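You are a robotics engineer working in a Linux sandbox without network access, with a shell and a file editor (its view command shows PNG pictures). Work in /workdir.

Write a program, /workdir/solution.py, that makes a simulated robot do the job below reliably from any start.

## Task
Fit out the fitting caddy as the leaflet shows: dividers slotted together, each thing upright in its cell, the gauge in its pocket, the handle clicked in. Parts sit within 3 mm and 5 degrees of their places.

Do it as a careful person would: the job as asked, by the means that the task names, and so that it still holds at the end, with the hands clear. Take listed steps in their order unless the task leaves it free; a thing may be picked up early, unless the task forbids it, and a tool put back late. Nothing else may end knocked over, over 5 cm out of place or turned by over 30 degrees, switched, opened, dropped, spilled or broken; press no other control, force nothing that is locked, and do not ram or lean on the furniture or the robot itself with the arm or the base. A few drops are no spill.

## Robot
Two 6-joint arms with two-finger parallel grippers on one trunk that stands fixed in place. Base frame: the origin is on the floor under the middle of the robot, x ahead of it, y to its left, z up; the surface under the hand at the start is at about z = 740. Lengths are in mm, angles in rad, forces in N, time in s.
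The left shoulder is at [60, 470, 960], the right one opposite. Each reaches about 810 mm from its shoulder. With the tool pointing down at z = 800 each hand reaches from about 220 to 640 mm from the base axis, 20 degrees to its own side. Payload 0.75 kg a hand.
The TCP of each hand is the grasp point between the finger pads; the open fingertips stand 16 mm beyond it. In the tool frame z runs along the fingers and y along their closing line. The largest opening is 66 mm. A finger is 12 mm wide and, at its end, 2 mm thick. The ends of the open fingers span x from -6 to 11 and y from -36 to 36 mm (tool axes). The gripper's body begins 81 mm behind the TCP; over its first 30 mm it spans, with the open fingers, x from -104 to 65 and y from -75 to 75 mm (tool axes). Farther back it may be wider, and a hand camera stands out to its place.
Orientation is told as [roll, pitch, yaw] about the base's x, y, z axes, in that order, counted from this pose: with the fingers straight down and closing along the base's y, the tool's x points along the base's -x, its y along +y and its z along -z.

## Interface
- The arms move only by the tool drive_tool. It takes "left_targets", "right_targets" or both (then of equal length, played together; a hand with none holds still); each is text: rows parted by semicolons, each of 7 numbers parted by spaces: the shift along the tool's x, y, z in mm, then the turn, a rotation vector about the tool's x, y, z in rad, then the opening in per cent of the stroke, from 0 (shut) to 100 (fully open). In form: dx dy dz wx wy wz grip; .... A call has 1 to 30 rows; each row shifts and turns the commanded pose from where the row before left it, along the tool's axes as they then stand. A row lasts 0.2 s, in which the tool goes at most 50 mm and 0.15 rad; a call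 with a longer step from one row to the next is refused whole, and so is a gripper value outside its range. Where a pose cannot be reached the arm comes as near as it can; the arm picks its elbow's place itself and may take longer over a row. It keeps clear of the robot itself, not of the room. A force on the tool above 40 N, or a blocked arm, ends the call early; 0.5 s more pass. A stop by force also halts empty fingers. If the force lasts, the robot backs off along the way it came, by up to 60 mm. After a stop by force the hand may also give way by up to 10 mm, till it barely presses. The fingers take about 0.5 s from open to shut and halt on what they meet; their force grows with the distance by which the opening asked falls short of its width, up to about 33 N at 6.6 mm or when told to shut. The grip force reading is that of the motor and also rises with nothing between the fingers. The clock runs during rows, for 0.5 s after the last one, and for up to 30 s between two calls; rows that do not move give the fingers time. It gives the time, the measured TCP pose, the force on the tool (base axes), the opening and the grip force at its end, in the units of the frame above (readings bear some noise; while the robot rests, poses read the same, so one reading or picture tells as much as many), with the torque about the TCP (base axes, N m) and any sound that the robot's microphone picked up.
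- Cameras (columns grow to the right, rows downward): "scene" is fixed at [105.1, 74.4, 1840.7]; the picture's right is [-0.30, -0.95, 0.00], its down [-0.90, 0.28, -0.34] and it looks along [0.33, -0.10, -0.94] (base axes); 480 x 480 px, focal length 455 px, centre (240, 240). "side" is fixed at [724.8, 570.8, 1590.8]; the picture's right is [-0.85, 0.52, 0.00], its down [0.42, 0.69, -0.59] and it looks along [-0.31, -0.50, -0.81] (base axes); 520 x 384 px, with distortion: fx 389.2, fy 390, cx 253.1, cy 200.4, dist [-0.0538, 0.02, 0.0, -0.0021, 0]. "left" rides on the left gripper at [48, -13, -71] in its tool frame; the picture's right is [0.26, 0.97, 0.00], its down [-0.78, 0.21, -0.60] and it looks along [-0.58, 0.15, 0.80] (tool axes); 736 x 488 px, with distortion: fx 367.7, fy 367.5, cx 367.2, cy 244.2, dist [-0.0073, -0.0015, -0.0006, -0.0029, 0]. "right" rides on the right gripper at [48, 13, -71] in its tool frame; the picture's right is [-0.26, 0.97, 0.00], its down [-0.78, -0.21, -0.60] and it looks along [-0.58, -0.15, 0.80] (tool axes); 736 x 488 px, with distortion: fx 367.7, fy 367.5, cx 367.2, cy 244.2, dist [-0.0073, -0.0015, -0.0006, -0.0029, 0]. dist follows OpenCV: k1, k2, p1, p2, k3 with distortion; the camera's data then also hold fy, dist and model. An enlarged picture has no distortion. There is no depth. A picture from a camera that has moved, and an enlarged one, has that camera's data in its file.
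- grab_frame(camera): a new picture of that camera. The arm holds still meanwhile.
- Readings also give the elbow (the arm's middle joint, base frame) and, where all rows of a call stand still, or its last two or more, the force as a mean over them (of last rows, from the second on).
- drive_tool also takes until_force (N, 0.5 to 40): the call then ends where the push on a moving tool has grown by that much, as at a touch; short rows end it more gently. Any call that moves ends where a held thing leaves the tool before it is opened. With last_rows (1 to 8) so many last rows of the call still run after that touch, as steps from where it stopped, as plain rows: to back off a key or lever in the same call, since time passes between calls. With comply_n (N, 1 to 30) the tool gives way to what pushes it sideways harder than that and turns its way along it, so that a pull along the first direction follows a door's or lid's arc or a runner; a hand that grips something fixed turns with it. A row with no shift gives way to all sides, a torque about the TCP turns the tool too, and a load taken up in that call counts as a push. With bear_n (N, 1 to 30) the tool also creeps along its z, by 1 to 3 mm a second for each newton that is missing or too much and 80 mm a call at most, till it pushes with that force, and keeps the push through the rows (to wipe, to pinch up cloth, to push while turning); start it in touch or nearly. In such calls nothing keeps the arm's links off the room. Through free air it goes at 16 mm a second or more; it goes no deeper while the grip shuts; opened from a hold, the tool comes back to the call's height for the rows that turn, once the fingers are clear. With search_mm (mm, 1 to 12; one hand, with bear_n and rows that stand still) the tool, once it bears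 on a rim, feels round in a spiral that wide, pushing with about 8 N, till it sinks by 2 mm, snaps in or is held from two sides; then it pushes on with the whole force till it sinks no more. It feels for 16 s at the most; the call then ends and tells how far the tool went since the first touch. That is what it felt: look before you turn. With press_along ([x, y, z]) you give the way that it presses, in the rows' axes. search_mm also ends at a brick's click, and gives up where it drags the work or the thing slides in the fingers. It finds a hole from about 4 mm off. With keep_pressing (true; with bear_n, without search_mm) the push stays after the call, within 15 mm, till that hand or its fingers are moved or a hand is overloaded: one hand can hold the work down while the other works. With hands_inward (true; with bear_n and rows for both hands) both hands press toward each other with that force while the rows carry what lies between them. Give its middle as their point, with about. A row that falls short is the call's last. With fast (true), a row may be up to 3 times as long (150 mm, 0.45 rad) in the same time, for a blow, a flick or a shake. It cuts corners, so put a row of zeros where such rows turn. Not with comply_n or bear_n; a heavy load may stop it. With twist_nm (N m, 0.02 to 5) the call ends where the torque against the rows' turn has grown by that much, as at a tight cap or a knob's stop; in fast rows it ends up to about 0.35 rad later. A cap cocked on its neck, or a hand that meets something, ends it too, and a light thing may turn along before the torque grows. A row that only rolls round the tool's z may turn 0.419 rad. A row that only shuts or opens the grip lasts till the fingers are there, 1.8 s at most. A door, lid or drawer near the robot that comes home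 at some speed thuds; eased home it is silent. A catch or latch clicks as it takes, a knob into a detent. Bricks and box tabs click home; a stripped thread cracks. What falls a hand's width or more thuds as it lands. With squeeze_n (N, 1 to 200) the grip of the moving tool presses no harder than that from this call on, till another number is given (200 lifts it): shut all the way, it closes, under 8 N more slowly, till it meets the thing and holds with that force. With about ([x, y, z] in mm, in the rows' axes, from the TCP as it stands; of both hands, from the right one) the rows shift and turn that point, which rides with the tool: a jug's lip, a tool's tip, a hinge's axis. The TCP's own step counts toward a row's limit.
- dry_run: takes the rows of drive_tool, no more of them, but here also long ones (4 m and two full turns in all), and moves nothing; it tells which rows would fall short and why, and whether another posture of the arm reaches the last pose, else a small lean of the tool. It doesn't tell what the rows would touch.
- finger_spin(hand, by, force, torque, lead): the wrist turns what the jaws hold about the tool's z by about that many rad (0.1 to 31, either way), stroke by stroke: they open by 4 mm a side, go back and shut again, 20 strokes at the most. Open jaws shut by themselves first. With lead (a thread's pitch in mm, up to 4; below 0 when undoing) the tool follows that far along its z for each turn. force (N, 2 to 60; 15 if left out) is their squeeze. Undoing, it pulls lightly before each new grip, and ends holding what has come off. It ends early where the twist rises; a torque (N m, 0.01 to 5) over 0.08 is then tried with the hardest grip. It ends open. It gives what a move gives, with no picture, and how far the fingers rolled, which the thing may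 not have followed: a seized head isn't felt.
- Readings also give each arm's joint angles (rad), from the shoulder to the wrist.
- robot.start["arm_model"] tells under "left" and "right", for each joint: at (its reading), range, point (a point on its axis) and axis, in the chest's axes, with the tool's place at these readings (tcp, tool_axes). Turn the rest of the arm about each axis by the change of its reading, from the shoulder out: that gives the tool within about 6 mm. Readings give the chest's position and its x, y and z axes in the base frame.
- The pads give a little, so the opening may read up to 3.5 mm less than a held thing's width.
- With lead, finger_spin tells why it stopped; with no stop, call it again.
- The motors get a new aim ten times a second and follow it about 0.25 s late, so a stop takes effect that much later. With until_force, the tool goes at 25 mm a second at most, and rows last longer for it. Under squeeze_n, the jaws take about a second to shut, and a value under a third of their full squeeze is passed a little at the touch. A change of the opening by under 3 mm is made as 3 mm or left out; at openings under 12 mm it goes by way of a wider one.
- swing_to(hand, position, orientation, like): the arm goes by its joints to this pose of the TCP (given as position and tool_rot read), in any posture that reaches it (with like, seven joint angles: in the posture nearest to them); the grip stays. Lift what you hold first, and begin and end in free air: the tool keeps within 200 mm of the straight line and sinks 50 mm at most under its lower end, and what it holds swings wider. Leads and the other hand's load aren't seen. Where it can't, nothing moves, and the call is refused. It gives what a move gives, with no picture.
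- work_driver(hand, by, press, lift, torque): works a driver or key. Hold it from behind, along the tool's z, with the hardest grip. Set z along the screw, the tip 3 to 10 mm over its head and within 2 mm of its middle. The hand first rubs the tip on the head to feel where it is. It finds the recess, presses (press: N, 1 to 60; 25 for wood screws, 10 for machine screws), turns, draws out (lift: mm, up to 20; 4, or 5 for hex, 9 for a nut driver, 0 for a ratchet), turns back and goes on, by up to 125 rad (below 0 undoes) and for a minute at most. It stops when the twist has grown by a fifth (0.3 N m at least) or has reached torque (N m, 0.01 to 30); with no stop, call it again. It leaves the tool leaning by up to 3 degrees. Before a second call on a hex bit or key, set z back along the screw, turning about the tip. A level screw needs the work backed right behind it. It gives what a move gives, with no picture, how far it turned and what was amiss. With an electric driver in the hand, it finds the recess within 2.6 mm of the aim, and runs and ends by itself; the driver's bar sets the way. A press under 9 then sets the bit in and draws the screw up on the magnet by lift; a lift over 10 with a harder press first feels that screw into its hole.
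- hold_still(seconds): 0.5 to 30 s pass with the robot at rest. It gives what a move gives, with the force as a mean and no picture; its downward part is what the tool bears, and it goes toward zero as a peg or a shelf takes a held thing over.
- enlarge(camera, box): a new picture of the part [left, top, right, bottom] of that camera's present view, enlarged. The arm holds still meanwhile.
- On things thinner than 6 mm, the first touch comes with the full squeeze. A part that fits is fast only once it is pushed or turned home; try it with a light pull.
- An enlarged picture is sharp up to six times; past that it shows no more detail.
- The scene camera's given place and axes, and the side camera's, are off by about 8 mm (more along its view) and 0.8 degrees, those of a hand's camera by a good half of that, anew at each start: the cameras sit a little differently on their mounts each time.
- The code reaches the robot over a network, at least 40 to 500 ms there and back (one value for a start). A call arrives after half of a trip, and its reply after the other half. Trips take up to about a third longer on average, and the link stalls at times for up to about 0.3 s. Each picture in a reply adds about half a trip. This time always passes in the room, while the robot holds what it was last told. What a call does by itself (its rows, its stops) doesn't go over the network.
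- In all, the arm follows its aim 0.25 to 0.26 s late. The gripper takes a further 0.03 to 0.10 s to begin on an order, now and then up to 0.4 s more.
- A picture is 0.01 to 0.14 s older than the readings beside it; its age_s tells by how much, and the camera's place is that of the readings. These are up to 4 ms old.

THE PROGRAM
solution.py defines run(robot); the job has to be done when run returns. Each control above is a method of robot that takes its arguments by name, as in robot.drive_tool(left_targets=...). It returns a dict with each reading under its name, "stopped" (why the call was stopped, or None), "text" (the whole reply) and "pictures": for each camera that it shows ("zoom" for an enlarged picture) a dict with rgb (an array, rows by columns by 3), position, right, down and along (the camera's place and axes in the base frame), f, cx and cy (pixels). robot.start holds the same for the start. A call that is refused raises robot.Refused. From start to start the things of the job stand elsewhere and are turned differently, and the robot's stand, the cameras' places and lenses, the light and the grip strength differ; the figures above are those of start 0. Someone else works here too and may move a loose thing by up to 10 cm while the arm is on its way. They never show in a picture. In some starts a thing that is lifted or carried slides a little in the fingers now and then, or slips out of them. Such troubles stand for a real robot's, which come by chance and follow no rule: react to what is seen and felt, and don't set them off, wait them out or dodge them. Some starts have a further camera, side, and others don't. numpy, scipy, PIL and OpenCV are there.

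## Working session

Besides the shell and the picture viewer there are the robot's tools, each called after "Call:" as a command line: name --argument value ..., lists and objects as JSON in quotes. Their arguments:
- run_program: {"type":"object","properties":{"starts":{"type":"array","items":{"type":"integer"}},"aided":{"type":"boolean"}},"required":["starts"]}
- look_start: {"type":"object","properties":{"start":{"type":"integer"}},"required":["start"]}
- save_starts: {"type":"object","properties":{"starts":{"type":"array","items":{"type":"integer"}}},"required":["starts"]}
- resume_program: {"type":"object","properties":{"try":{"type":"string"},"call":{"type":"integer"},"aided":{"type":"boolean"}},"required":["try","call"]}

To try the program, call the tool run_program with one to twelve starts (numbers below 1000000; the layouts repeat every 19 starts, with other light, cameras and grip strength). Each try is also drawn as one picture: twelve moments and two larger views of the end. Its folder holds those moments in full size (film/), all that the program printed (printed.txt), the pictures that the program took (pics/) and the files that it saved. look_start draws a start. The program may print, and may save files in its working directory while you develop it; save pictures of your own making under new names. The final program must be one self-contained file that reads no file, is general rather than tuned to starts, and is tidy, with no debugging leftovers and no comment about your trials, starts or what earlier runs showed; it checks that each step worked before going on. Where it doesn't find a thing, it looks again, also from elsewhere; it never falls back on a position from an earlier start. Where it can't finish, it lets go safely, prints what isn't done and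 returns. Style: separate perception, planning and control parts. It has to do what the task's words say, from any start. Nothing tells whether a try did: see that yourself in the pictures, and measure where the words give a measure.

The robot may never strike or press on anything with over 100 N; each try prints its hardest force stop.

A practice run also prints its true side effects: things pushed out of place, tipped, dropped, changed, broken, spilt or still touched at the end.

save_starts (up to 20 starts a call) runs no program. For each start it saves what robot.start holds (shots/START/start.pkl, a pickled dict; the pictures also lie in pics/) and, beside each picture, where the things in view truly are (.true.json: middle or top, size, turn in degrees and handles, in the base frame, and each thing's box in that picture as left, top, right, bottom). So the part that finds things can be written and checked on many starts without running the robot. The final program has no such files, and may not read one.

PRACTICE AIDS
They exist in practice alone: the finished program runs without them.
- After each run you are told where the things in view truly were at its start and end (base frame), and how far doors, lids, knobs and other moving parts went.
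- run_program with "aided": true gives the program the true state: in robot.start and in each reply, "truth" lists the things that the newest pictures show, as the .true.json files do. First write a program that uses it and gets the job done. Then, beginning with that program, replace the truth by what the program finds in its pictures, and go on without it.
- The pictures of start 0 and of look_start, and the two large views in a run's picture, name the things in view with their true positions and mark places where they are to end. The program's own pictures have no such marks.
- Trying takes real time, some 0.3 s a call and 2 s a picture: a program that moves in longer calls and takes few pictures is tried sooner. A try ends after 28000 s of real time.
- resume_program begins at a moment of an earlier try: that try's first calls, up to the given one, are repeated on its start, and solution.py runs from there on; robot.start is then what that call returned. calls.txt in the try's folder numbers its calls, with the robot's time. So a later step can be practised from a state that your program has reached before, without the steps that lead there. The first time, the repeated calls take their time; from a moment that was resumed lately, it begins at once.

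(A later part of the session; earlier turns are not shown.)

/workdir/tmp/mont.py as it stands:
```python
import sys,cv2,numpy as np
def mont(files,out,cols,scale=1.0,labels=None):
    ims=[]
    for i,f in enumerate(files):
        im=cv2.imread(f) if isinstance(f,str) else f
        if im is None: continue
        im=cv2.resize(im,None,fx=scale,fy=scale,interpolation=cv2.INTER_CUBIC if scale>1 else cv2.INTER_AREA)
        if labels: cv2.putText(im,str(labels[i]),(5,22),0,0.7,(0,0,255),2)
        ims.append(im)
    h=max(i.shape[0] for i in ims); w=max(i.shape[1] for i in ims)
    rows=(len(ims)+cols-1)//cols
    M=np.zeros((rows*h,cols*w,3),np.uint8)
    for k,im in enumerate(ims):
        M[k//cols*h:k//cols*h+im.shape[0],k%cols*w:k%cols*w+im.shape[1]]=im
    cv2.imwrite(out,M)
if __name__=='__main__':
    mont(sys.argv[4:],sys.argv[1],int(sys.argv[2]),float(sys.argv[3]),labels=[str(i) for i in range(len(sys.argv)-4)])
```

Call:
run_program --starts '[5]' --aided true

```text
start 5: the program ran to its end; ended at 3 s after 9 calls; force stops 0; side effects: none; picture: runs/003_start5/film.png
truly, at the start (base frame, mm): fitting caddy middle [485.0, 12.0, 758.0], turned -94.0 degrees; long divider middle [532.0, 288.0, 760.0], turned -73.0 degrees; long divider middle [653.0, 324.0, 760.0], turned -73.0 degrees; short divider middle [492.0, 276.0, 760.0], turned -73.0 degrees; short divider middle [572.0, 300.0, 760.0], turned -73.0 degrees; short divider middle [612.0, 312.0, 760.0], turned -73.0 degrees; hem gauge middle [452.0, 264.0, 762.0], turned -73.0 degrees; thread reel middle [379.0, -396.0, 767.0], turned 166.0 degrees; thread reel middle [366.0, -181.0, 767.0], turned -147.0 degrees; thread reel middle [633.0, -154.0, 767.0], turned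 9.0 degrees; thread reel middle [649.0, -415.0, 767.0], turned -53.0 degrees; thread reel middle [398.0, -298.0, 767.0], turned 141.0 degrees; thread reel middle [567.0, -322.0, 767.0], turned -168.0 degrees; needle case middle [507.0, -270.0, 768.0], turned 176.0 degrees; button pot middle [462.0, -478.0, 764.0], turned -104.0 degrees; pincushion middle [537.0, -444.0, 765.0], turned 119.0 degrees
truly, at the end (base frame, mm): fitting caddy middle [485.0, 12.0, 758.0], turned -94.0 degrees; long divider middle [532.0, 288.0, 760.0], turned -73.0 degrees; long divider middle [653.0, 324.0, 760.0], turned -73.0 degrees; short divider middle [492.0, 276.0, 760.0], turned -73.0 degrees; short divider middle [572.0, 300.0, 760.0], turned -73.0 degrees; short divider middle [612.0, 312.0, 760.0], turned -73.0 degrees; hem gauge middle [452.0, 264.0, 762.0], turned -73.0 degrees; thread reel middle [379.0, -396.0, 767.0], turned 166.0 degrees; thread reel middle [366.0, -181.0, 767.0], turned -147.0 degrees; thread reel middle [633.0, -154.0, 767.0], turned 9.0 degrees; thread reel middle [649.0, -415.0, 767.0], turned -53.0 degrees; thread reel middle [398.0, -298.0, 767.0], turned 141.0 degrees; thread reel middle [567.0, -322.0, 767.0], turned -168.0 degrees; needle case middle [507.0, -270.0, 768.0], turned 176.0 degrees; button pot middle [462.0, -478.0, 764.0], turned -104.0 degrees; pincushion middle [537.0, -444.0, 765.0], turned 119.0 degrees
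, 'tilt': 0, 'foot_top_z': [740.0, 788.0]}, {'name': 'pincushion', 'centre': [537.0, -444.0, 765.0], 'size': [39.0, 39.0, 50.0], 'yaw': 119.0, 'tilt': 0, 'foot_top_z': [740.0, 790.0]}]}
{'position': array([ 119.9, -114.8, 2238.6]), 'right': array([ 0.0639, -0.998 ,  0.    ]), 'down': array([-0.9721, -0.0623, -0.2261]), 'along': array([ 0.2256,  0.0144, -0.9741]), 'f': 1347.2, 'cx': 182.9, 'cy': 548.6, 'age_s': 0.081, 'rgb': (480, 480, 3)}
{'position': array([ 119.9, -114.8, 2238.6]), 'right': array([ 0.0639, -0.998 ,  0.    ]), 'down': array([-0.9721, -0.0623, -0.2261]), 'along': array([ 0.2256,  0.0144, -0.9741]), 'f': 3143.5, 'cx': 346.7, 'cy': 1226.7, 'age_s': 0.124, 'rgb': (480, 480, 3)}
{'position': array([ 119.9, -114.8, 2238.6]), 'right': array([ 0.0639, -0.998 ,  0.    ]), 'down': array([-0.9721, -0.0623, -0.2261]), 'along': array([ 0.2256,  0.0144, -0.9741]), 'f': 2829.2, 'cx': -120.0, 'cy': 1128.0, 'age_s': 0.099, 'rgb': (480, 480, 3)}
{'position': array([ 119.9, -114.8, 2238.6]), 'right': array([ 0.0639, -0.998 ,  0.    ]), 'down': array([-0.9721, -0.0623, -0.2261]), 'along': array([ 0.2256,  0.0144, -0.9741]), 'f': 3143.5, 'cx': 346.7, 'cy': 933.3, 'age_s': 0.075, 'rgb': (480, 480, 3)}
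{'position': array([ 119.9, -114.8, 2238.6]), 'right': array([ 0.0639, -0.998 ,  0.    ]), 'down': array([-0.9721, -0.0623, -0.2261]), 'along': array([ 0.2256,  0.0144, -0.9741]), 'f': 2829.2, 'cx': -120.0, 'cy': 864.0, 'age_s': 0.108, 'rgb': (480, 480, 3)}
{'position': array([ 119.9, -114.8, 2238.6]), 'right': array([ 0.0639, -0.998 ,  0.    ]), 'down': array([-0.9721, -0.0623, -0.2261]), 'along': array([ 0.2256,  0.0144, -0.9741]), 'f': 2357.7, 'cx': 420.0, 'cy': 300.0, 'age_s': 0.084, 'rgb': (480, 480, 3)}
{'position': array([ 119.9, -114.8, 2238.6]), 'right': array([ 0.0639, -0.998 ,  0.    ]), 'down': array([-0.9721, -0.0623, -0.2261]), 'along': array([ 0.2256,  0.0144, -0.9741]), 'f': 2357.7, 'cx': 860.0, 'cy': 400.0, 'age_s': 0.06, 'rgb': (480, 480, 3)}
{'position': array([ 119.9, -114.8, 2238.6]), 'right': array([ 0.0639, -0.998 ,  0.    ]), 'down': array([-0.9721, -0.0623, -0.2261]), 'along': array([ 0.2256,  0.0144, -0.9741]), 'f': 2357.7, 'cx': 420.0, 'cy': 550.0, 'age_s': 0.092, 'rgb': (480, 480, 3)}
{'position': array([ 119.9, -114.8, 2238.6]), 'right': array([ 0.0639, -0.998 ,  0.    ]), 'down': array([-0.9721, -0.0623, -0.2261]), 'along': array([ 0.2256,  0.0144, -0.9741]), 'f': 1414.6, 'cx': 0.0, 'cy': 276.0, 'age_s': 0.068, 'rgb': (480, 480, 3)}
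```

```bash
cd /workdir; ls -R runs/003_start5 | head -60; cat runs/003_start5/calls.txt; python3 tmp/mont.py tmp/a.png 3 1.3 runs/003_start5/pics/00{1,2,3,4,5,6,7,8,9}_zoom.png
```

```text
runs/003_start5:
calls.txt
film
film.png
pics
printed.txt
solution.py

runs/003_start5/film:
00_0s.png
01_0s.png
02_0s.png
03_0s.png
04_0s.png
05_0s.png
06_3s.png
07_3s.png
08_3s.png
09_3s.png
10_3s.png
11_3s.png

runs/003_start5/pics:
000_left.json
000_left.png
000_right.json
000_right.png
000_scene.json
000_scene.png
000_side.json
000_side.png
001_zoom.json
001_zoom.png
002_zoom.json
002_zoom.png
003_zoom.json
003_zoom.png
004_zoom.json
004_zoom.png
005_zoom.json
005_zoom.png
006_zoom.json
006_zoom.png
007_zoom.json
007_zoom.png
008_zoom.json
008_zoom.png
009_zoom.json
009_zoom.png
1 0.1 s enlarge
2 0.5 s enlarge
3 0.8 s enlarge
4 1.1 s enlarge
5 1.4 s enlarge
6 1.7 s enlarge
7 2.0 s enlarge
8 2.3 s enlarge
9 2.6 s enlarge
```

View /workdir/tmp/a.png

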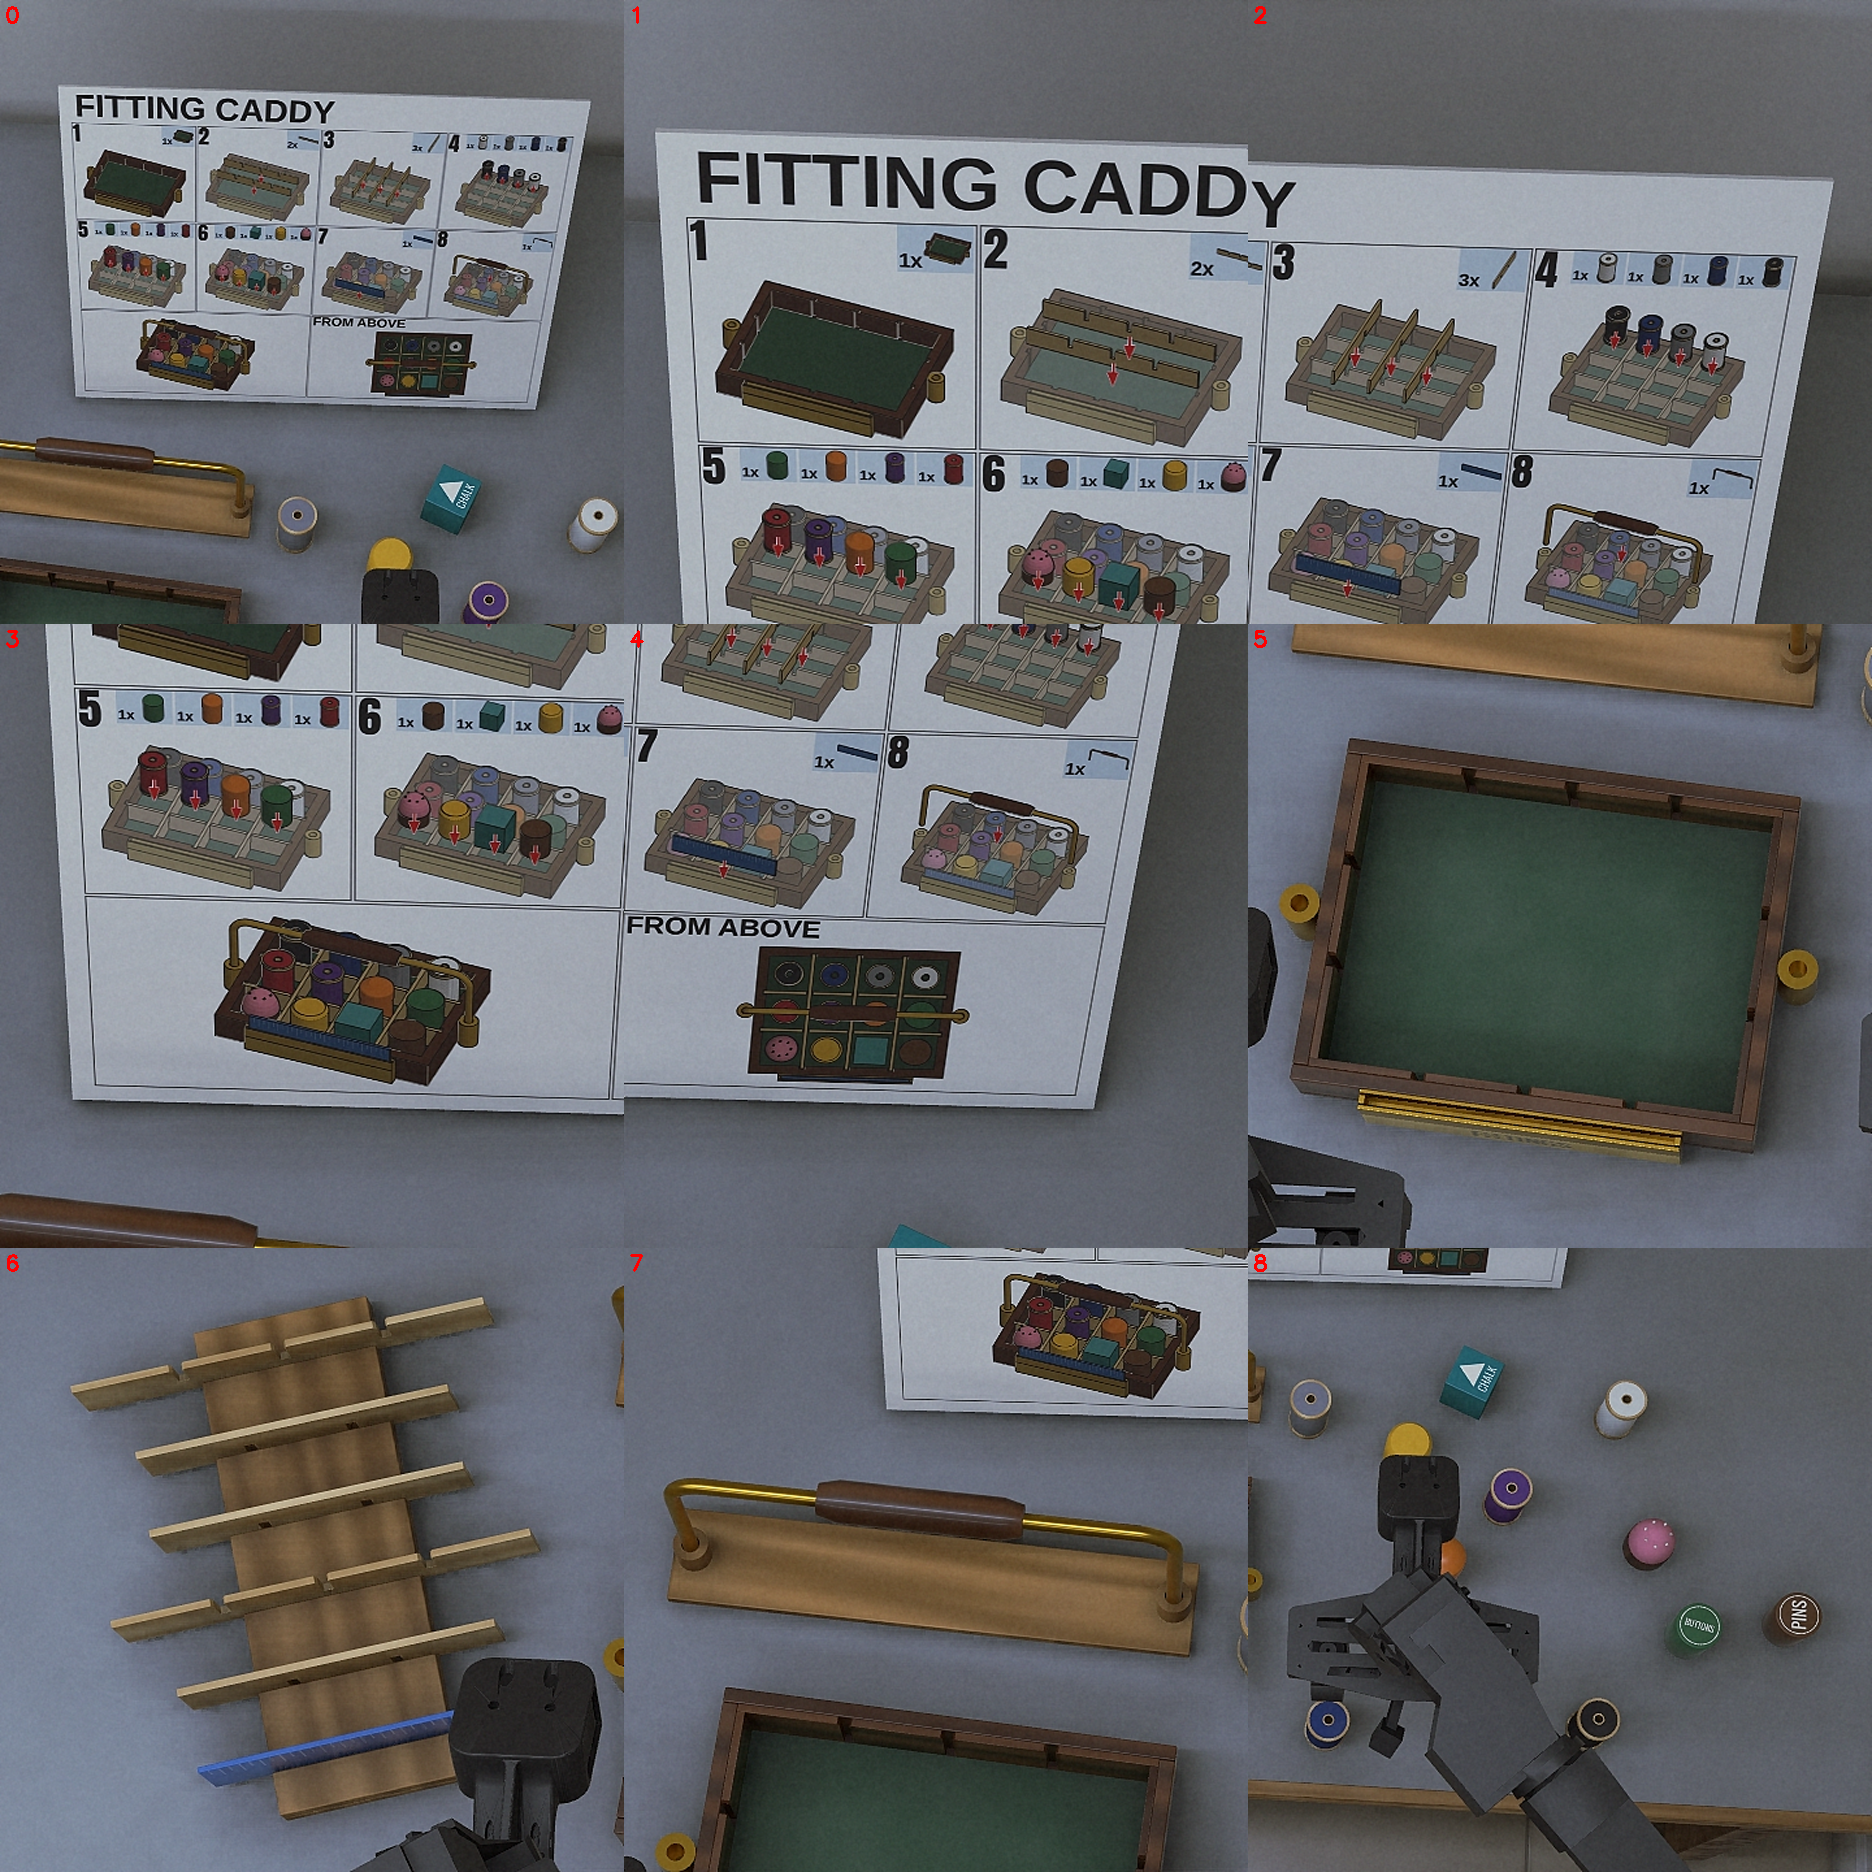

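```bash
cd /workdir; cat > solution.py <<'E'
import numpy as np, cv2, pickle, os, time
from scipy.spatial.transform import Rotation as Rot
R0=np.diag([-1.,1,-1])
def rpy(r): return Rot.from_euler('xyz',r).as_matrix()@R0
LOG=[]
class Arm:
    def __init__(s,robot,h):
        s.r=robot;s.h=h;s.last=robot.start
        s.p=np.array(robot.start[h+'_position']);s.R=rpy(robot.start[h+'_tool_rot']);s.g=100
    def go(s,p,R,step=40,extra=0,g=None,tag='',**kw):
        if g is not None: s.g=g
        p=np.array(p,float)
        w=Rot.from_matrix(s.R.T@R).as_rotvec()
        n=int(max(1,np.ceil(np.linalg.norm(p-s.p)/step),np.ceil(np.linalg.norm(w)/0.14)))
        rows=[];Rk=s.R
        for k in range(n):
            d=Rk.T@(p-s.p)/n
            rows.append(' '.join('%.5f'%v for v in (*d,*(w/n),s.g)))
            Rk=Rk@Rot.from_rotvec(w/n).as_matrix()
        rows+=['0 0 0 0 0 0 %g'%s.g]*extra
        t=time.time()
        r=s.r.drive_tool(**{s.h+'_targets':';'.join(rows)},**kw)
        s.p=p;s.R=R;s.last=r
        e=np.array(r[s.h+'_position'])-p
        er=Rot.from_matrix(rpy(r[s.h+'_tool_rot'])@R.T).as_rotvec()
        print(tag,'cmd',p.round(1),'err',e.round(1),np.degrees(er).round(2),r[s.h+'_joint angles'],r[s.h+'_ft_force'],r['stopped'],r['t'],list(r.get('pictures',{})),round(time.time()-t,2))
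        LOG.append(('go',s.h,p,R,{k:v for k,v in r.items() if k!='pictures'}))
        return r
def run(robot):
    print(os.getcwd(),os.listdir('.'),os.cpu_count())
    L=Arm(robot,'left');Rr=Arm(robot,'right')
    r=Rr.go([350,-350,1000],R0)
    print(r['text'])
    P=np.array([450,50,900.])
    L.go(P,R0)
    L.go(P,R0);L.go(P,R0,extra=5)
    for ax in range(3):
        for d in [1,2,3,4,6,8,12,11,10,9,8,6,4,0,-4,0]:
            L.go(P+np.eye(3)[ax]*d,R0,tag='ax%d'%ax)
    for ax in range(3):
        for d in [0.5,1,2,3,4,3.5,3,2,1,0,-2,0]:
            L.go(P,Rot.from_rotvec(np.eye(3)[ax]*np.radians(d)).as_matrix()@R0,tag='rot%d %g'%(ax,d))
    for g in (100,70,40,10,0):
        L.go(P,R0,g=g,extra=3)
        t=time.time();r=robot.grab_frame(camera='left');print(time.time()-t, r['left_finger_gap'],r['left_grip_force'])
    pickle.dump(LOG,open('log.pkl','wb'))
E
```

```text
(no output)
```

Call:
run_program --starts '[5]'

```text
start 5: the program crashed; ended at 86 s after 90 calls; force stops 0; side effects: none; picture: runs/004_start5/film.png
truly, at the start (base frame, mm): fitting caddy middle [485.0, 12.0, 758.0], turned -94.0 degrees; long divider middle [532.0, 288.0, 760.0], turned -73.0 degrees; long divider middle [653.0, 324.0, 760.0], turned -73.0 degrees; short divider middle [492.0, 276.0, 760.0], turned -73.0 degrees; short divider middle [572.0, 300.0, 760.0], turned -73.0 degrees; short divider middle [612.0, 312.0, 760.0], turned -73.0 degrees; hem gauge middle [452.0, 264.0, 762.0], turned -73.0 degrees; thread reel middle [379.0, -396.0, 767.0], turned 166.0 degrees; thread reel middle [366.0, -181.0, 767.0], turned -147.0 degrees; thread reel middle [633.0, -154.0, 767.0], turned 9.0 degrees; thread reel middle [649.0, -415.0,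 767.0], turned -53.0 degrees; thread reel middle [398.0, -298.0, 767.0], turned 141.0 degrees; thread reel middle [567.0, -322.0, 767.0], turned -168.0 degrees; needle case middle [507.0, -270.0, 768.0], turned 176.0 degrees; button pot middle [462.0, -478.0, 764.0], turned -104.0 degrees; pincushion middle [537.0, -444.0, 765.0], turned 119.0 degrees
truly, at the end (base frame, mm): fitting caddy middle [485.0, 12.0, 758.0], turned -94.0 degrees; long divider middle [532.0, 288.0, 760.0], turned -73.0 degrees; long divider middle [653.0, 324.0, 760.0], turned -73.0 degrees; short divider middle [492.0, 276.0, 760.0], turned -73.0 degrees; short divider middle [572.0, 300.0, 760.0], turned -73.0 degrees; short divider middle [612.0, 312.0, 760.0], turned -73.0 degrees; hem gauge middle [452.0, 264.0, 762.0], turned -73.0 degrees; thread reel middle [379.0, -396.0, 767.0], turned 166.0 degrees; thread reel middle [366.0, -181.0, 767.0], turned -147.0 degrees; thread reel middle [633.0, -154.0, 767.0], turned 9.0 degrees; thread reel middle [649.0, -415.0, 767.0], turned -53.0 degrees; thread reel middle [398.0, -298.0, 767.0], turned 141.0 degrees; thread reel middle [567.0, -322.0, 767.0], turned -168.0 degrees; needle case middle [507.0, -270.0, 768.0], turned 176.0 degrees; button pot middle [462.0, -478.0, 764.0], turned -104.0 degrees; pincushion middle [537.0, -444.0, 765.0], turned 119.0 degrees
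73.3 [] 0.45
rot2 0.5 cmd [450.  50. 900.] err [-0.5 -2.1  1.9] [-0.    0.23 -0.39] [0.824, 0.92, 0.0, 0.625, 0.003, 1.599, 0.826] [-17.0, 17.9, -2.7] None 74.2 [] 0.6
rot2 1 cmd [450.  50. 900.] err [-0.2 -1.8  1.9] [-0.12  0.28 -0.2 ] [0.824, 0.922, 0.0, 0.625, 0.005, 1.599, 0.836] [-7.5, 7.4, 0.2] None 75.1 [] 0.47
rot2 2 cmd [450.  50. 900.] err [-0.4 -1.9  1.8] [-0.12  0.28 -0.51] [0.824, 0.922, 0.0, 0.625, 0.005, 1.599, 0.848] [-14.4, 16.2, -2.8] None 76.0 [] 0.44
rot2 3 cmd [450.  50. 900.] err [-0.1 -2.  -1.3] [-0.13  0.22 -0.08] [0.824, 0.922, 0.0, 0.635, 0.003, 1.588, 0.873] [7.5, -8.7, 1.9] None 77.0 [] 0.46
rot2 4 cmd [450.  50. 900.] err [-0.4 -1.4 -0.6] [ 0.09  0.41 -0.39] [0.824, 0.922, 0.0, 0.634, 0.005, 1.593, 0.885] [-6.6, 5.9, -0.6] None 77.9 [] 0.44
rot2 3.5 cmd [450.  50. 900.] err [-0.2 -1.2 -0.7] [0.1  0.29 0.11] [0.824, 0.922, 0.0, 0.634, 0.003, 1.593, 0.885] [3.5, -2.8, 1.2] None 78.8 [] 0.48
rot2 3 cmd [450.  50. 900.] err [ 0.  -1.  -0.8] [0.16 0.3  0.21] [0.824, 0.922, 0.0, 0.634, 0.002, 1.593, 0.88] [2.9, -3.2, 2.4] None 79.7 [] 0.57
rot2 2 cmd [450.  50. 900.] err [ 0.1 -0.5 -0.9] [0.16 0.24 0.41] [0.824, 0.922, 0.0, 0.634, 0.002, 1.593, 0.864] [4.1, -3.2, 2.3] None 80.6 [] 0.45
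rot2 1 cmd [450.  50. 900.] err [-0.4 -0.4 -1. ] [0.28 0.41 0.03] [0.824, 0.922, 0.0, 0.634, 0.002, 1.595, 0.84] [1.7, -2.1, 2.2] None 81.5 [] 0.47
rot2 0 cmd [450.  50. 900.] err [-0.5 -0.9 -0.4] [0.17 0.4  0.11] [0.824, 0.922, 0.0, 0.632, 0.003, 1.597, 0.826] [-14.3, 15.2, -3.9] None 82.4 [] 0.46
rot2 -2 cmd [450.  50. 900.] err [ 0.  -1.1  0.2] [0.01 0.23 0.28] [0.824, 0.922, 0.0, 0.63, 0.002, 1.593, 0.792] [6.7, -7.2, 3.6] None 83.3 [] 0.47
rot2 0 cmd [450.  50. 900.] err [-0.2 -1.3  1.4] [ 0.12  0.29 -0.52] [0.824, 0.922, 0.0, 0.625, 0.003, 1.6, 0.813] [-7.2, 7.1, -0.8] None 84.2 [] 0.43
 cmd [450.  50. 900.] err [-0.2 -1.3  1.3] [ 0.12  0.29 -0.52] [0.824, 0.922, 0.0, 0.625, 0.003, 1.6, 0.813] [-6.1, 6.6, 0.0] None 85.8 [] 0.92
Traceback (most recent call last):
  File "solution.py", line 45, in run
    t=time.time();r=robot.grab_frame(camera='left');print(time.time()-t, r['left_finger_gap'],r['left_grip_force'])
                                                                         ~^^^^^^^^^^^^^^^^^^^
KeyError: 'left_finger_gap'
```

```bash
cd /workdir; ls runs/*; cat runs/004*/printed.txt | cut -c1-220
```

```text
runs/002_start1:
pics

runs/003_start5:
calls.txt
film
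film.png
pics
printed.txt
solution.py

runs/004_start5:
calls.txt
film
film.png
pics
printed.txt
solution.py
/workdir/runs/004_start5 ['.link', 'solution.py', 'printed.txt', 'pics'] 2
 cmd [ 350. -350. 1000.] err [-1.   0.5 -1.2] [ 0.11  0.63 -0.06] [0.393, -0.122, 0.0, 1.918, 0.005, 1.356, 0.393] [10.7, 4.3, 3.1] None 1.6 [] 0.8
t: 1.6
left_position: [273.7, 92.1, 1070.7]
left_tool_rot: [0.012, 0.009, -0.002]
left_ft_force: [0.0, 1.8, -1.4]
left_torque: [-0.18, -0.07, 0.01]
left_finger_gap: 66.0
left_grip_force: 0.0
left_joint angles: [1.056, 0.279, 0.0, 1.162, 0.002, 1.716, 1.052]
left_elbow: [129.0, 347.9, 1232.0]
right_position: [349.0, -349.5, 998.8]
right_tool_rot: [0.002, 0.011, -0.001]
right_ft_force: [10.7, 4.3, 3.1]
right_torque: [-0.2, 0.24, 0.03]
right_finger_gap: 66.0
right_grip_force: 0.1
right_joint angles: [0.393, -0.122, 0.0, 1.918, 0.005, 1.356, 0.393]
right_elbow: [81.0, -460.7, 1265.0]
right joints allow a turn about the tool's z of: [2.618, -3.316]
chest position: [-0.1, -0.0, 959.7]
chest axes: [[1.0, 0.0, 0.0], [0.0, 1.0, 0.0], [0.0, 0.0, 1.0]]
 cmd [450.  50. 900.] err [-2.  -0.5  1.2] [ 0.23  0.23 -0.  ] [0.826, 0.908, 0.0, 0.653, 0.0, 1.587, 0.826] [-15.8, 16.5, -3.1] None 3.7 [] 1.13
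 cmd [450.  50. 900.] err [-1.7 -1.4  1.9] [ 0.11  0.11 -0.  ] [0.826, 0.911, 0.0, 0.646, 0.002, 1.588, 0.826] [-11.9, 12.8, -1.0] None 4.6 [] 0.44
 cmd [450.  50. 900.] err [-1.7 -1.5  1.8] [0.   0.11 0.  ] [0.826, 0.911, 0.0, 0.644, 0.002, 1.588, 0.826] [-10.8, 12.6, -0.8] None 6.5 [] 0.86
ax0 cmd [451.  50. 900.] err [-2.3 -1.8  1.5] [ 0.11  0.11 -0.  ] [0.826, 0.915, 0.0, 0.637, 0.002, 1.592, 0.826] [-16.9, 18.4, -2.0] None 7.4 [] 0.63
ax0 cmd [452.  50. 900.] err [-2.1 -2.2  0.9] [ 0.11  0.17 -0.  ] [0.826, 0.925, 0.0, 0.621, 0.002, 1.6, 0.824] [-16.9, 17.5, -2.9] None 8.3 [] 0.44
ax0 cmd [453.  50. 900.] err [-2.  -2.   1.5] [0.   0.11 0.  ] [0.822, 0.93, 0.0, 0.609, 0.002, 1.606, 0.822] [-16.3, 17.8, -2.2] None 9.4 [] 0.53
ax0 cmd [454.  50. 900.] err [-1.3 -1.8  2.1] [ 0.11  0.11 -0.  ] [0.82, 0.937, 0.0, 0.592, 0.002, 1.614, 0.82] [-13.5, 13.2, -1.2] None 10.4 [] 0.48
ax0 cmd [456.  50. 900.] err [-1.  -1.7  1.8] [0.   0.11 0.  ] [0.817, 0.948, 0.0, 0.574, 0.002, 1.623, 0.817] [-16.0, 18.1, -3.0] None 11.3 [] 0.45
ax0 cmd [458.  50. 900.] err [-2.1 -2.3  2. ] [ 0.11  0.17 -0.11] [0.817, 0.962, 0.0, 0.546, 0.002, 1.637, 0.815] [-17.3, 17.6, -3.1] None 12.3 [] 0.43
ax0 cmd [462.  50. 900.] err [-1.3 -1.4  1.3] [ 0.11  0.17 -0.  ] [0.81, 0.988, 0.0, 0.496, 0.002, 1.662, 0.81] [-9.4, 10.2, -1.5] None 13.3 [] 0.7
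ax0 cmd [461.  50. 900.] err [-0.2 -1.5  1.6] [ 0.11  0.17 -0.  ] [0.81, 0.99, 0.0, 0.494, 0.002, 1.663, 0.81] [-16.7, 16.1, -1.7] None 14.2 [] 0.42
ax0 cmd [460.  50. 900.] err [ 0.1 -0.8 -1.8] [ 0.29  0.4  -0.  ] [0.81, 0.988, 0.0, 0.506, 0.002, 1.656, 0.81] [9.3, -9.5, 2.3] None 15.1 [] 0.49
ax0 cmd [459.  50. 900.] err [ 0.7 -0.6 -3. ] [ 0.4   0.52 -0.  ] [0.81, 0.988, 0.0, 0.511, 0.002, 1.655, 0.81] [9.9, -10.4, 2.4] None 16.0 [] 0.43
ax0 cmd [458.  50. 900.] err [ 1.3 -0.1 -5.1] [ 0.52  0.57 -0.  ] [0.81, 0.988, 0.0, 0.518, 0.002, 1.651, 0.81] [12.0, -13.5, 1.9] None 16.9 [] 0.43
ax0 cmd [456.  50. 900.] err [  1.1   2.2 -14.6] [ 1.2   1.32 -0.01] [0.81, 0.984, 0.0, 0.557, 0.002, 1.632, 0.81] [21.9, -22.7, 0.1] None 17.8 [] 0.46
ax0 cmd [454.  50. 900.] err [  1.    1.4 -13.8] [ 1.2   1.2  -0.01] [0.813, 0.974, 0.0, 0.576, 0.002, 1.623, 0.813] [22.0, -23.2, 0.1] None 18.7 [] 0.64
ax0 cmd [450.  50. 900.] err [  0.3   2.1 -13.6] [ 1.2   1.2  -0.01] [0.819, 0.942, 0.0, 0.634, 0.002, 1.595, 0.817] [20.6, -22.5, 0.0] None 19.6 [] 0.46
ax0 cmd [446.  50. 900.] err [  0.2   2.4 -13.5] [ 1.09  1.2  -0.01] [0.824, 0.92, 0.0, 0.677, 0.002, 1.574, 0.824] [19.9, -23.4, 0.6] None 20.5 [] 0.44
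ax0 cmd [450.  50. 900.] err [-1.9  0.2 -5.4] [ 0.63  0.69 -0.  ] [0.824, 0.922, 0.0, 0.649, 0.002, 1.588, 0.824] [-7.6, 8.6, -3.3] None 21.5 [] 0.42
ax1 cmd [450.  51. 900.] err [-1.8 -0.9 -4.9] [ 0.63  0.69 -0.  ] [0.824, 0.922, 0.0, 0.648, 0.002, 1.588, 0.824] [-7.5, 8.6, -4.0] None 22.4 [] 0.41
ax1 cmd [450.  52. 900.] err [-1.9 -2.3 -4.7] [ 0.52  0.69 -0.  ] [0.824, 0.92, 0.0, 0.648, 0.002, 1.588, 0.824] [2.8, -4.1, -0.4] None 23.3 [] 0.42
ax1 cmd [450.  53. 900.] err [-2.4 -1.5 -9.2] [ 0.8   0.92 -0.01] [0.822, 0.92, 0.0, 0.663, 0.002, 1.58, 0.822] [16.6, -17.0, 1.5] None 24.2 [] 0.63
ax1 cmd [450.  54. 900.] err [-1.5 -1.8 -9.2] [ 0.8   0.92 -0.01] [0.82, 0.92, 0.0, 0.665, 0.002, 1.58, 0.82] [15.3, -17.7, 0.8] None 25.1 [] 0.45
ax1 cmd [450.  56. 900.] err [ -1.7  -1.5 -13.5] [ 1.15  1.2  -0.01] [0.819, 0.918, 0.0, 0.681, 0.002, 1.571, 0.817] [18.6, -19.9, -1.1] None 26.0 [] 0.44
ax1 cmd [450.  58. 900.] err [ -3.1  -1.1 -13.2] [ 1.15  1.2  -0.13] [0.817, 0.902, 0.0, 0.712, 0.002, 1.557, 0.815] [20.6, -22.2, -1.0] None 26.9 [] 0.44
ax1 cmd [450.  62. 900.] err [ -2.2  -1.5 -12.9] [ 1.15  1.2  -0.01] [0.812, 0.887, 0.0, 0.74, 0.002, 1.545, 0.81] [19.7, -21.2, -0.2] None 27.8 [] 0.44
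ax1 cmd [450.  61. 900.] err [ -1.9  -0.2 -12.8] [ 1.15  1.2  -0.01] [0.812, 0.887, 0.0, 0.74, 0.003, 1.543, 0.81] [16.8, -17.7, -0.7] None 28.8 [] 0.41
ax1 cmd [450.  60. 900.] err [ -1.4   0.  -10.4] [ 0.92  0.97 -0.01] [0.812, 0.887, 0.0, 0.733, 0.003, 1.546, 0.81] [-2.7, 2.9, -5.0] None 29.7 [] 0.49
ax1 cmd [450.  59. 900.] err [-0.2  0.1 -6.9] [ 0.63  0.69 -0.  ] [0.812, 0.887, 0.0, 0.721, 0.003, 1.552, 0.81] [-7.7, 8.2, -3.9] None 30.6 [] 0.38
ax1 cmd [450.  58. 900.] err [ 0.8 -0.1 -2.2] [ 0.29  0.52 -0.  ] [0.812, 0.887, 0.0, 0.705, 0.003, 1.56, 0.81] [-11.2, 11.0, -2.3] None 31.5 [] 0.4
ax1 cmd [450.  56. 900.] err [1.5 0.7 1.3] [ 0.11  0.17 -0.  ] [0.812, 0.887, 0.0, 0.693, 0.003, 1.567, 0.812] [-14.7, 16.8, -2.5] None 32.4 [] 0.37
ax1 cmd [450.  54. 900.] err [1.2 0.3 1.2] [0.   0.17 0.  ] [0.815, 0.895, 0.0, 0.677, 0.003, 1.573, 0.813] [-15.0, 17.1, -2.0] None 33.3 [] 0.37
ax1 cmd [450.  50. 900.] err [1.3 0.5 2. ] [0.   0.17 0.  ] [0.82, 0.916, 0.0, 0.634, 0.003, 1.595, 0.819] [-15.0, 17.6, -2.4] None 34.2 [] 0.37
ax1 cmd [450.  46. 900.] err [ 1.6 -0.1  2.5] [0.   0.17 0.  ] [0.824, 0.944, 0.0, 0.579, 0.003, 1.621, 0.824] [-16.2, 17.4, -3.7] None 35.1 [] 0.47
ax1 cmd [450.  50. 900.] err [-1.2 -1.1 -9.7] [ 0.86  0.97 -0.01] [0.824, 0.942, 0.0, 0.621, 0.003, 1.6, 0.824] [16.8, -18.6, 0.9] None 36.1 [] 0.37
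ax2 cmd [450.  50. 901.] err [ -1.4  -0.8 -11.6] [ 1.03  1.09 -0.01] [0.824, 0.942, 0.0, 0.625, 0.003, 1.6, 0.824] [19.1, -20.0, 1.1] None 37.0 [] 0.4
ax2 cmd [450.  50. 902.] err [ -1.2  -1.  -10. ] [ 0.92  1.03 -0.01] [0.824, 0.942, 0.0, 0.616, 0.003, 1.606, 0.824] [-4.7, 4.3, -5.1] None 37.9 [] 0.42
ax2 cmd [450.  50. 903.] err [ -1.2  -1.  -10.7] [ 0.8   1.03 -0.01] [0.824, 0.942, 0.0, 0.616, 0.003, 1.606, 0.824] [13.6, -15.2, -0.9] None 38.8 [] 0.45
ax2 cmd [450.  50. 904.] err [ -1.2  -0.9 -10.7] [ 0.92  1.03 -0.01] [0.824, 0.942, 0.0, 0.614, 0.003, 1.609, 0.824] [-4.0, 4.2, -4.7] None 39.7 [] 0.44
ax2 cmd [450.  50. 906.] err [-1.1 -1.  -9.8] [ 0.8   1.03 -0.01] [0.824, 0.942, 0.0, 0.604, 0.003, 1.618, 0.824] [-4.3, 4.6, -5.2] None 40.6 [] 0.61
ax2 cmd [450.  50. 908.] err [-1.  -1.  -9.2] [ 0.8   0.92 -0.01] [0.824, 0.941, 0.0, 0.595, 0.003, 1.627, 0.824] [-5.8, 7.0, -5.0] None 41.5 [] 0.45
ax2 cmd [450.  50. 912.] err [-0.6 -1.3 -6.9] [ 0.63  0.69 -0.  ] [0.824, 0.942, 0.0, 0.574, 0.003, 1.642, 0.824] [-0.5, -0.9, -2.7] None 42.6 [] 0.53
ax2 cmd [450.  50. 911.] err [-0.6 -1.3 -5.8] [ 0.52  0.69 -0.  ] [0.824, 0.941, 0.0, 0.574, 0.003, 1.642, 0.824] [9.0, -9.7, 1.7] None 43.5 [] 0.44
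ax2 cmd [450.  50. 910.] err [-0.4 -1.5 -5.3] [ 0.52  0.69 -0.  ] [0.824, 0.941, 0.0, 0.576, 0.003, 1.639, 0.824] [12.2, -14.5, 2.7] None 44.5 [] 0.46
ax2 cmd [450.  50. 909.] err [-0.9 -1.  -8.8] [ 0.69  0.92 -0.01] [0.824, 0.941, 0.0, 0.592, 0.003, 1.628, 0.824] [13.6, -13.5, 1.5] None 45.4 [] 0.45
ax2 cmd [450.  50. 908.] err [-0.9 -1.  -7.7] [0.69 0.92 0.11] [0.824, 0.941, 0.0, 0.592, 0.003, 1.628, 0.824] [7.4, -8.9, 0.0] None 46.3 [] 0.57
ax2 cmd [450.  50. 906.] err [-0.7 -1.4 -6.3] [0.57 0.8  0.11] [0.824, 0.941, 0.0, 0.595, 0.003, 1.625, 0.824] [9.6, -10.7, 0.1] None 47.2 [] 0.45
ax2 cmd [450.  50. 904.] err [-0.3 -1.8 -4.6] [0.51 0.69 0.11] [0.824, 0.939, 0.0, 0.597, 0.003, 1.62, 0.824] [11.6, -13.3, 2.0] None 48.1 [] 0.42
ax2 cmd [450.  50. 900.] err [ 0.1 -2.2 -3.7] [0.4  0.57 0.11] [0.824, 0.939, 0.0, 0.607, 0.003, 1.606, 0.824] [11.1, -13.1, 2.8] None 49.0 [] 0.43
ax2 cmd [450.  50. 896.] err [ 0.3 -2.1 -3.5] [0.4  0.57 0.11] [0.824, 0.939, 0.0, 0.621, 0.003, 1.593, 0.824] [11.0, -12.0, 2.6] None 49.9 [] 0.41
ax2 cmd [450.  50. 900.] err [-0.9 -0.9 -7.6] [ 0.69  0.92 -0.01] [0.824, 0.939, 0.0, 0.621, 0.003, 1.602, 0.824] [-5.8, 6.6, -4.2] None 50.8 [] 0.4
rot0 0.5 cmd [450.  50. 900.] err [-0.8 -1.  -7.1] [ 0.19  0.92 -0.  ] [0.824, 0.939, 0.0, 0.62, 0.003, 1.602, 0.824] [-5.5, 5.4, -3.6] None 51.7 [] 0.56
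rot0 1 cmd [450.  50. 900.] err [0.3 0.  0. ] [-0.08  0.46  0.  ] [0.824, 0.939, 0.0, 0.595, -0.003, 1.625, 0.824] [-13.5, 15.0, -3.1] None 52.6 [] 0.43
rot0 2 cmd [450.  50. 900.] err [1.6 0.2 2.3] [-0.28  0.29  0.12] [0.826, 0.958, 0.0, 0.553, -0.016, 1.656, 0.826] [-7.9, 9.0, 0.4] None 53.6 [] 0.42
rot0 3 cmd [450.  50. 900.] err [ 1.1 -0.2  2.1] [-0.36  0.17  0.06] [0.831, 0.977, 0.0, 0.515, -0.028, 1.686, 0.829] [-16.0, 17.3, -1.3] None 54.7 [] 0.51
rot0 4 cmd [450.  50. 900.] err [ 1.5 -0.4  1.9] [-0.51  0.11  0.17] [0.834, 1.007, 0.0, 0.459, -0.038, 1.724, 0.831] [-15.5, 16.9, -3.6] None 55.6 [] 0.9
rot0 3.5 cmd [450.  50. 900.] err [ 1.3 -0.5  2. ] [-0.01  0.17  0.17] [0.834, 1.007, 0.0, 0.457, -0.038, 1.724, 0.831] [-7.4, 7.8, 0.4] None 56.5 [] 0.47
rot0 3 cmd [450.  50. 900.] err [ 0.5 -2.2  0. ] [-0.02  0.4   0.11] [0.834, 1.007, 0.0, 0.466, -0.03, 1.714, 0.833] [7.4, -8.0, 3.3] None 57.4 [] 0.6
rot0 2 cmd [450.  50. 900.] err [ -1.9  -1.  -14.1] [ 1.21  1.03 -0.01] [0.834, 0.99, 0.0, 0.545, -0.024, 1.66, 0.833] [20.9, -23.7, -0.4] None 58.3 [] 0.45
rot0 1 cmd [450.  50. 900.] err [ -1.6  -0.8 -14. ] [ 1.12  1.03 -0.01] [0.829, 0.965, 0.0, 0.592, -0.012, 1.623, 0.827] [20.7, -23.4, 0.3] None 59.2 [] 0.43
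rot0 0 cmd [450.  50. 900.] err [ -1.4  -0.8 -13.5] [ 1.2   0.97 -0.01] [0.826, 0.949, 0.0, 0.621, 0.0, 1.599, 0.824] [21.1, -23.6, -0.6] None 60.1 [] 0.42
rot0 -2 cmd [450.  50. 900.] err [ -1.8  -0.8 -12.6] [ 1.31  0.97 -0.01] [0.819, 0.909, 0.0, 0.696, 0.021, 1.539, 0.817] [19.2, -22.1, -0.2] None 61.0 [] 0.43
rot0 0 cmd [450.  50. 900.] err [0.8 0.1 1.9] [-0.4   0.29  0.  ] [0.819, 0.909, 0.0, 0.646, 0.009, 1.585, 0.817] [-14.6, 17.1, -2.7] None 61.9 [] 0.43
rot1 0.5 cmd [450.  50. 900.] err [ 1.  -0.1  2.1] [-0.11  0.07  0.  ] [0.819, 0.923, 0.0, 0.621, 0.009, 1.604, 0.817] [-14.7, 15.2, -1.4] None 62.9 [] 0.63
rot1 1 cmd [450.  50. 900.] err [-0.2 -1.5  2.3] [-0.23  0.2  -0.11] [0.819, 0.934, 0.0, 0.599, 0.017, 1.621, 0.817] [-16.9, 17.4, -2.5] None 63.9 [] 0.46
rot1 2 cmd [450.  50. 900.] err [-1.1 -2.4  1.6] [ 0.    0.01 -0.11] [0.819, 0.956, 0.0, 0.557, 0.026, 1.653, 0.817] [-14.8, 14.5, -2.3] None 64.9 [] 0.5
rot1 3 cmd [450.  50. 900.] err [-0.4 -2.   1.6] [-0.11 -0.31 -0.11] [0.813, 0.97, 0.0, 0.531, 0.037, 1.672, 0.813] [-16.2, 17.8, -2.3] None 65.8 [] 0.45
rot1 4 cmd [450.  50. 900.] err [-0.7 -1.8  2.5] [-0.29 -0.1  -0.09] [0.806, 0.991, 0.0, 0.487, 0.054, 1.707, 0.81] [-16.2, 16.5, -2.3] None 66.7 [] 0.47
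rot1 3.5 cmd [450.  50. 900.] err [-0.7 -1.9  2.6] [-0.29  0.4  -0.1 ] [0.806, 0.993, 0.0, 0.485, 0.054, 1.707, 0.81] [-15.6, 16.6, -2.2] None 67.6 [] 0.45
rot1 3 cmd [450.  50. 900.] err [ 0.4 -1.3 -4.3] [ 0.23  0.9  -0.07] [0.806, 1.004, 0.0, 0.487, 0.047, 1.702, 0.81] [11.4, -12.7, 1.4] None 68.5 [] 0.65
rot1 2 cmd [450.  50. 900.] err [  0.2   1.7 -13.4] [ 0.97  1.32 -0.05] [0.81, 0.983, 0.0, 0.557, 0.031, 1.655, 0.81] [20.9, -22.0, 0.5] None 69.5 [] 0.48
rot1 1 cmd [450.  50. 900.] err [  0.3   0.5 -13.6] [ 0.98  1.52 -0.14] [0.815, 0.974, 0.0, 0.576, 0.021, 1.635, 0.813] [22.9, -22.6, 0.3] None 70.5 [] 0.49
rot1 0 cmd [450.  50. 900.] err [  0.9   1.  -14.4] [ 0.98  1.37 -0.13] [0.819, 0.953, 0.0, 0.616, 0.007, 1.604, 0.815] [21.9, -22.5, -0.3] None 71.4 [] 0.44
rot1 -2 cmd [450.  50. 900.] err [ -0.3   1.1 -13.5] [ 0.69  1.48 -0.1 ] [0.826, 0.908, 0.0, 0.702, -0.014, 1.536, 0.826] [15.8, -15.6, -2.3] None 72.4 [] 0.49
rot1 0 cmd [450.  50. 900.] err [-0.7 -2.1  2.3] [-0.11 -0.23 -0.  ] [0.826, 0.911, 0.0, 0.642, 0.0, 1.587, 0.826] [-16.4, 16.1, -2.3] None 73.3 [] 0.45
rot2 0.5 cmd [450.  50. 900.] err [-0.5 -2.1  1.9] [-0.    0.23 -0.39] [0.824, 0.92, 0.0, 0.625, 0.003, 1.599, 0.826] [-17.0, 17.9, -2.7] None 74.2 [] 0.6
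rot2 1 cmd [450.  50. 900.] err [-0.2 -1.8  1.9] [-0.12  0.28 -0.2 ] [0.824, 0.922, 0.0, 0.625, 0.005, 1.599, 0.836] [-7.5, 7.4, 0.2] None 75.1 [] 0.47
rot2 2 cmd [450.  50. 900.] err [-0.4 -1.9  1.8] [-0.12  0.28 -0.51] [0.824, 0.922, 0.0, 0.625, 0.005, 1.599, 0.848] [-14.4, 16.2, -2.8] None 76.0 [] 0.44
rot2 3 cmd [450.  50. 900.] err [-0.1 -2.  -1.3] [-0.13  0.22 -0.08] [0.824, 0.922, 0.0, 0.635, 0.003, 1.588, 0.873] [7.5, -8.7, 1.9] None 77.0 [] 0.46
rot2 4 cmd [450.  50. 900.] err [-0.4 -1.4 -0.6] [ 0.09  0.41 -0.39] [0.824, 0.922, 0.0, 0.634, 0.005, 1.593, 0.885] [-6.6, 5.9, -0.6] None 77.9 [] 0.44
rot2 3.5 cmd [450.  50. 900.] err [-0.2 -1.2 -0.7] [0.1  0.29 0.11] [0.824, 0.922, 0.0, 0.634, 0.003, 1.593, 0.885] [3.5, -2.8, 1.2] None 78.8 [] 0.48
rot2 3 cmd [450.  50. 900.] err [ 0.  -1.  -0.8] [0.16 0.3  0.21] [0.824, 0.922, 0.0, 0.634, 0.002, 1.593, 0.88] [2.9, -3.2, 2.4] None 79.7 [] 0.57
rot2 2 cmd [450.  50. 900.] err [ 0.1 -0.5 -0.9] [0.16 0.24 0.41] [0.824, 0.922, 0.0, 0.634, 0.002, 1.593, 0.864] [4.1, -3.2, 2.3] None 80.6 [] 0.45
rot2 1 cmd [450.  50. 900.] err [-0.4 -0.4 -1. ] [0.28 0.41 0.03] [0.824, 0.922, 0.0, 0.634, 0.002, 1.595, 0.84] [1.7, -2.1, 2.2] None 81.5 [] 0.47
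rot2 0 cmd [450.  50. 900.] err [-0.5 -0.9 -0.4] [0.17 0.4  0.11] [0.824, 0.922, 0.0, 0.632, 0.003, 1.597, 0.826] [-14.3, 15.2, -3.9] None 82.4 [] 0.46
rot2 -2 cmd [450.  50. 900.] err [ 0.  -1.1  0.2] [0.01 0.23 0.28] [0.824, 0.922, 0.0, 0.63, 0.002, 1.593, 0.792] [6.7, -7.2, 3.6] None 83.3 [] 0.47
rot2 0 cmd [450.  50. 900.] err [-0.2 -1.3  1.4] [ 0.12  0.29 -0.52] [0.824, 0.922, 0.0, 0.625, 0.003, 1.6, 0.813] [-7.2, 7.1, -0.8] None 84.2 [] 0.43
 cmd [450.  50. 900.] err [-0.2 -1.3  1.3] [ 0.12  0.29 -0.52] [0.824, 0.922, 0.0, 0.625, 0.003, 1.6, 0.813] [-6.1, 6.6, 0.0] None 85.8 [] 0.92
Traceback (most recent call last):
  File "solution.py", line 45, in run
    t=time.time();r=robot.grab_frame(camera='left');print(time.time()-t, r['left_finger_gap'],r['left_grip_force'])
                                                                         ~^^^^^^^^^^^^^^^^^^^
KeyError: 'left_finger_gap'
```

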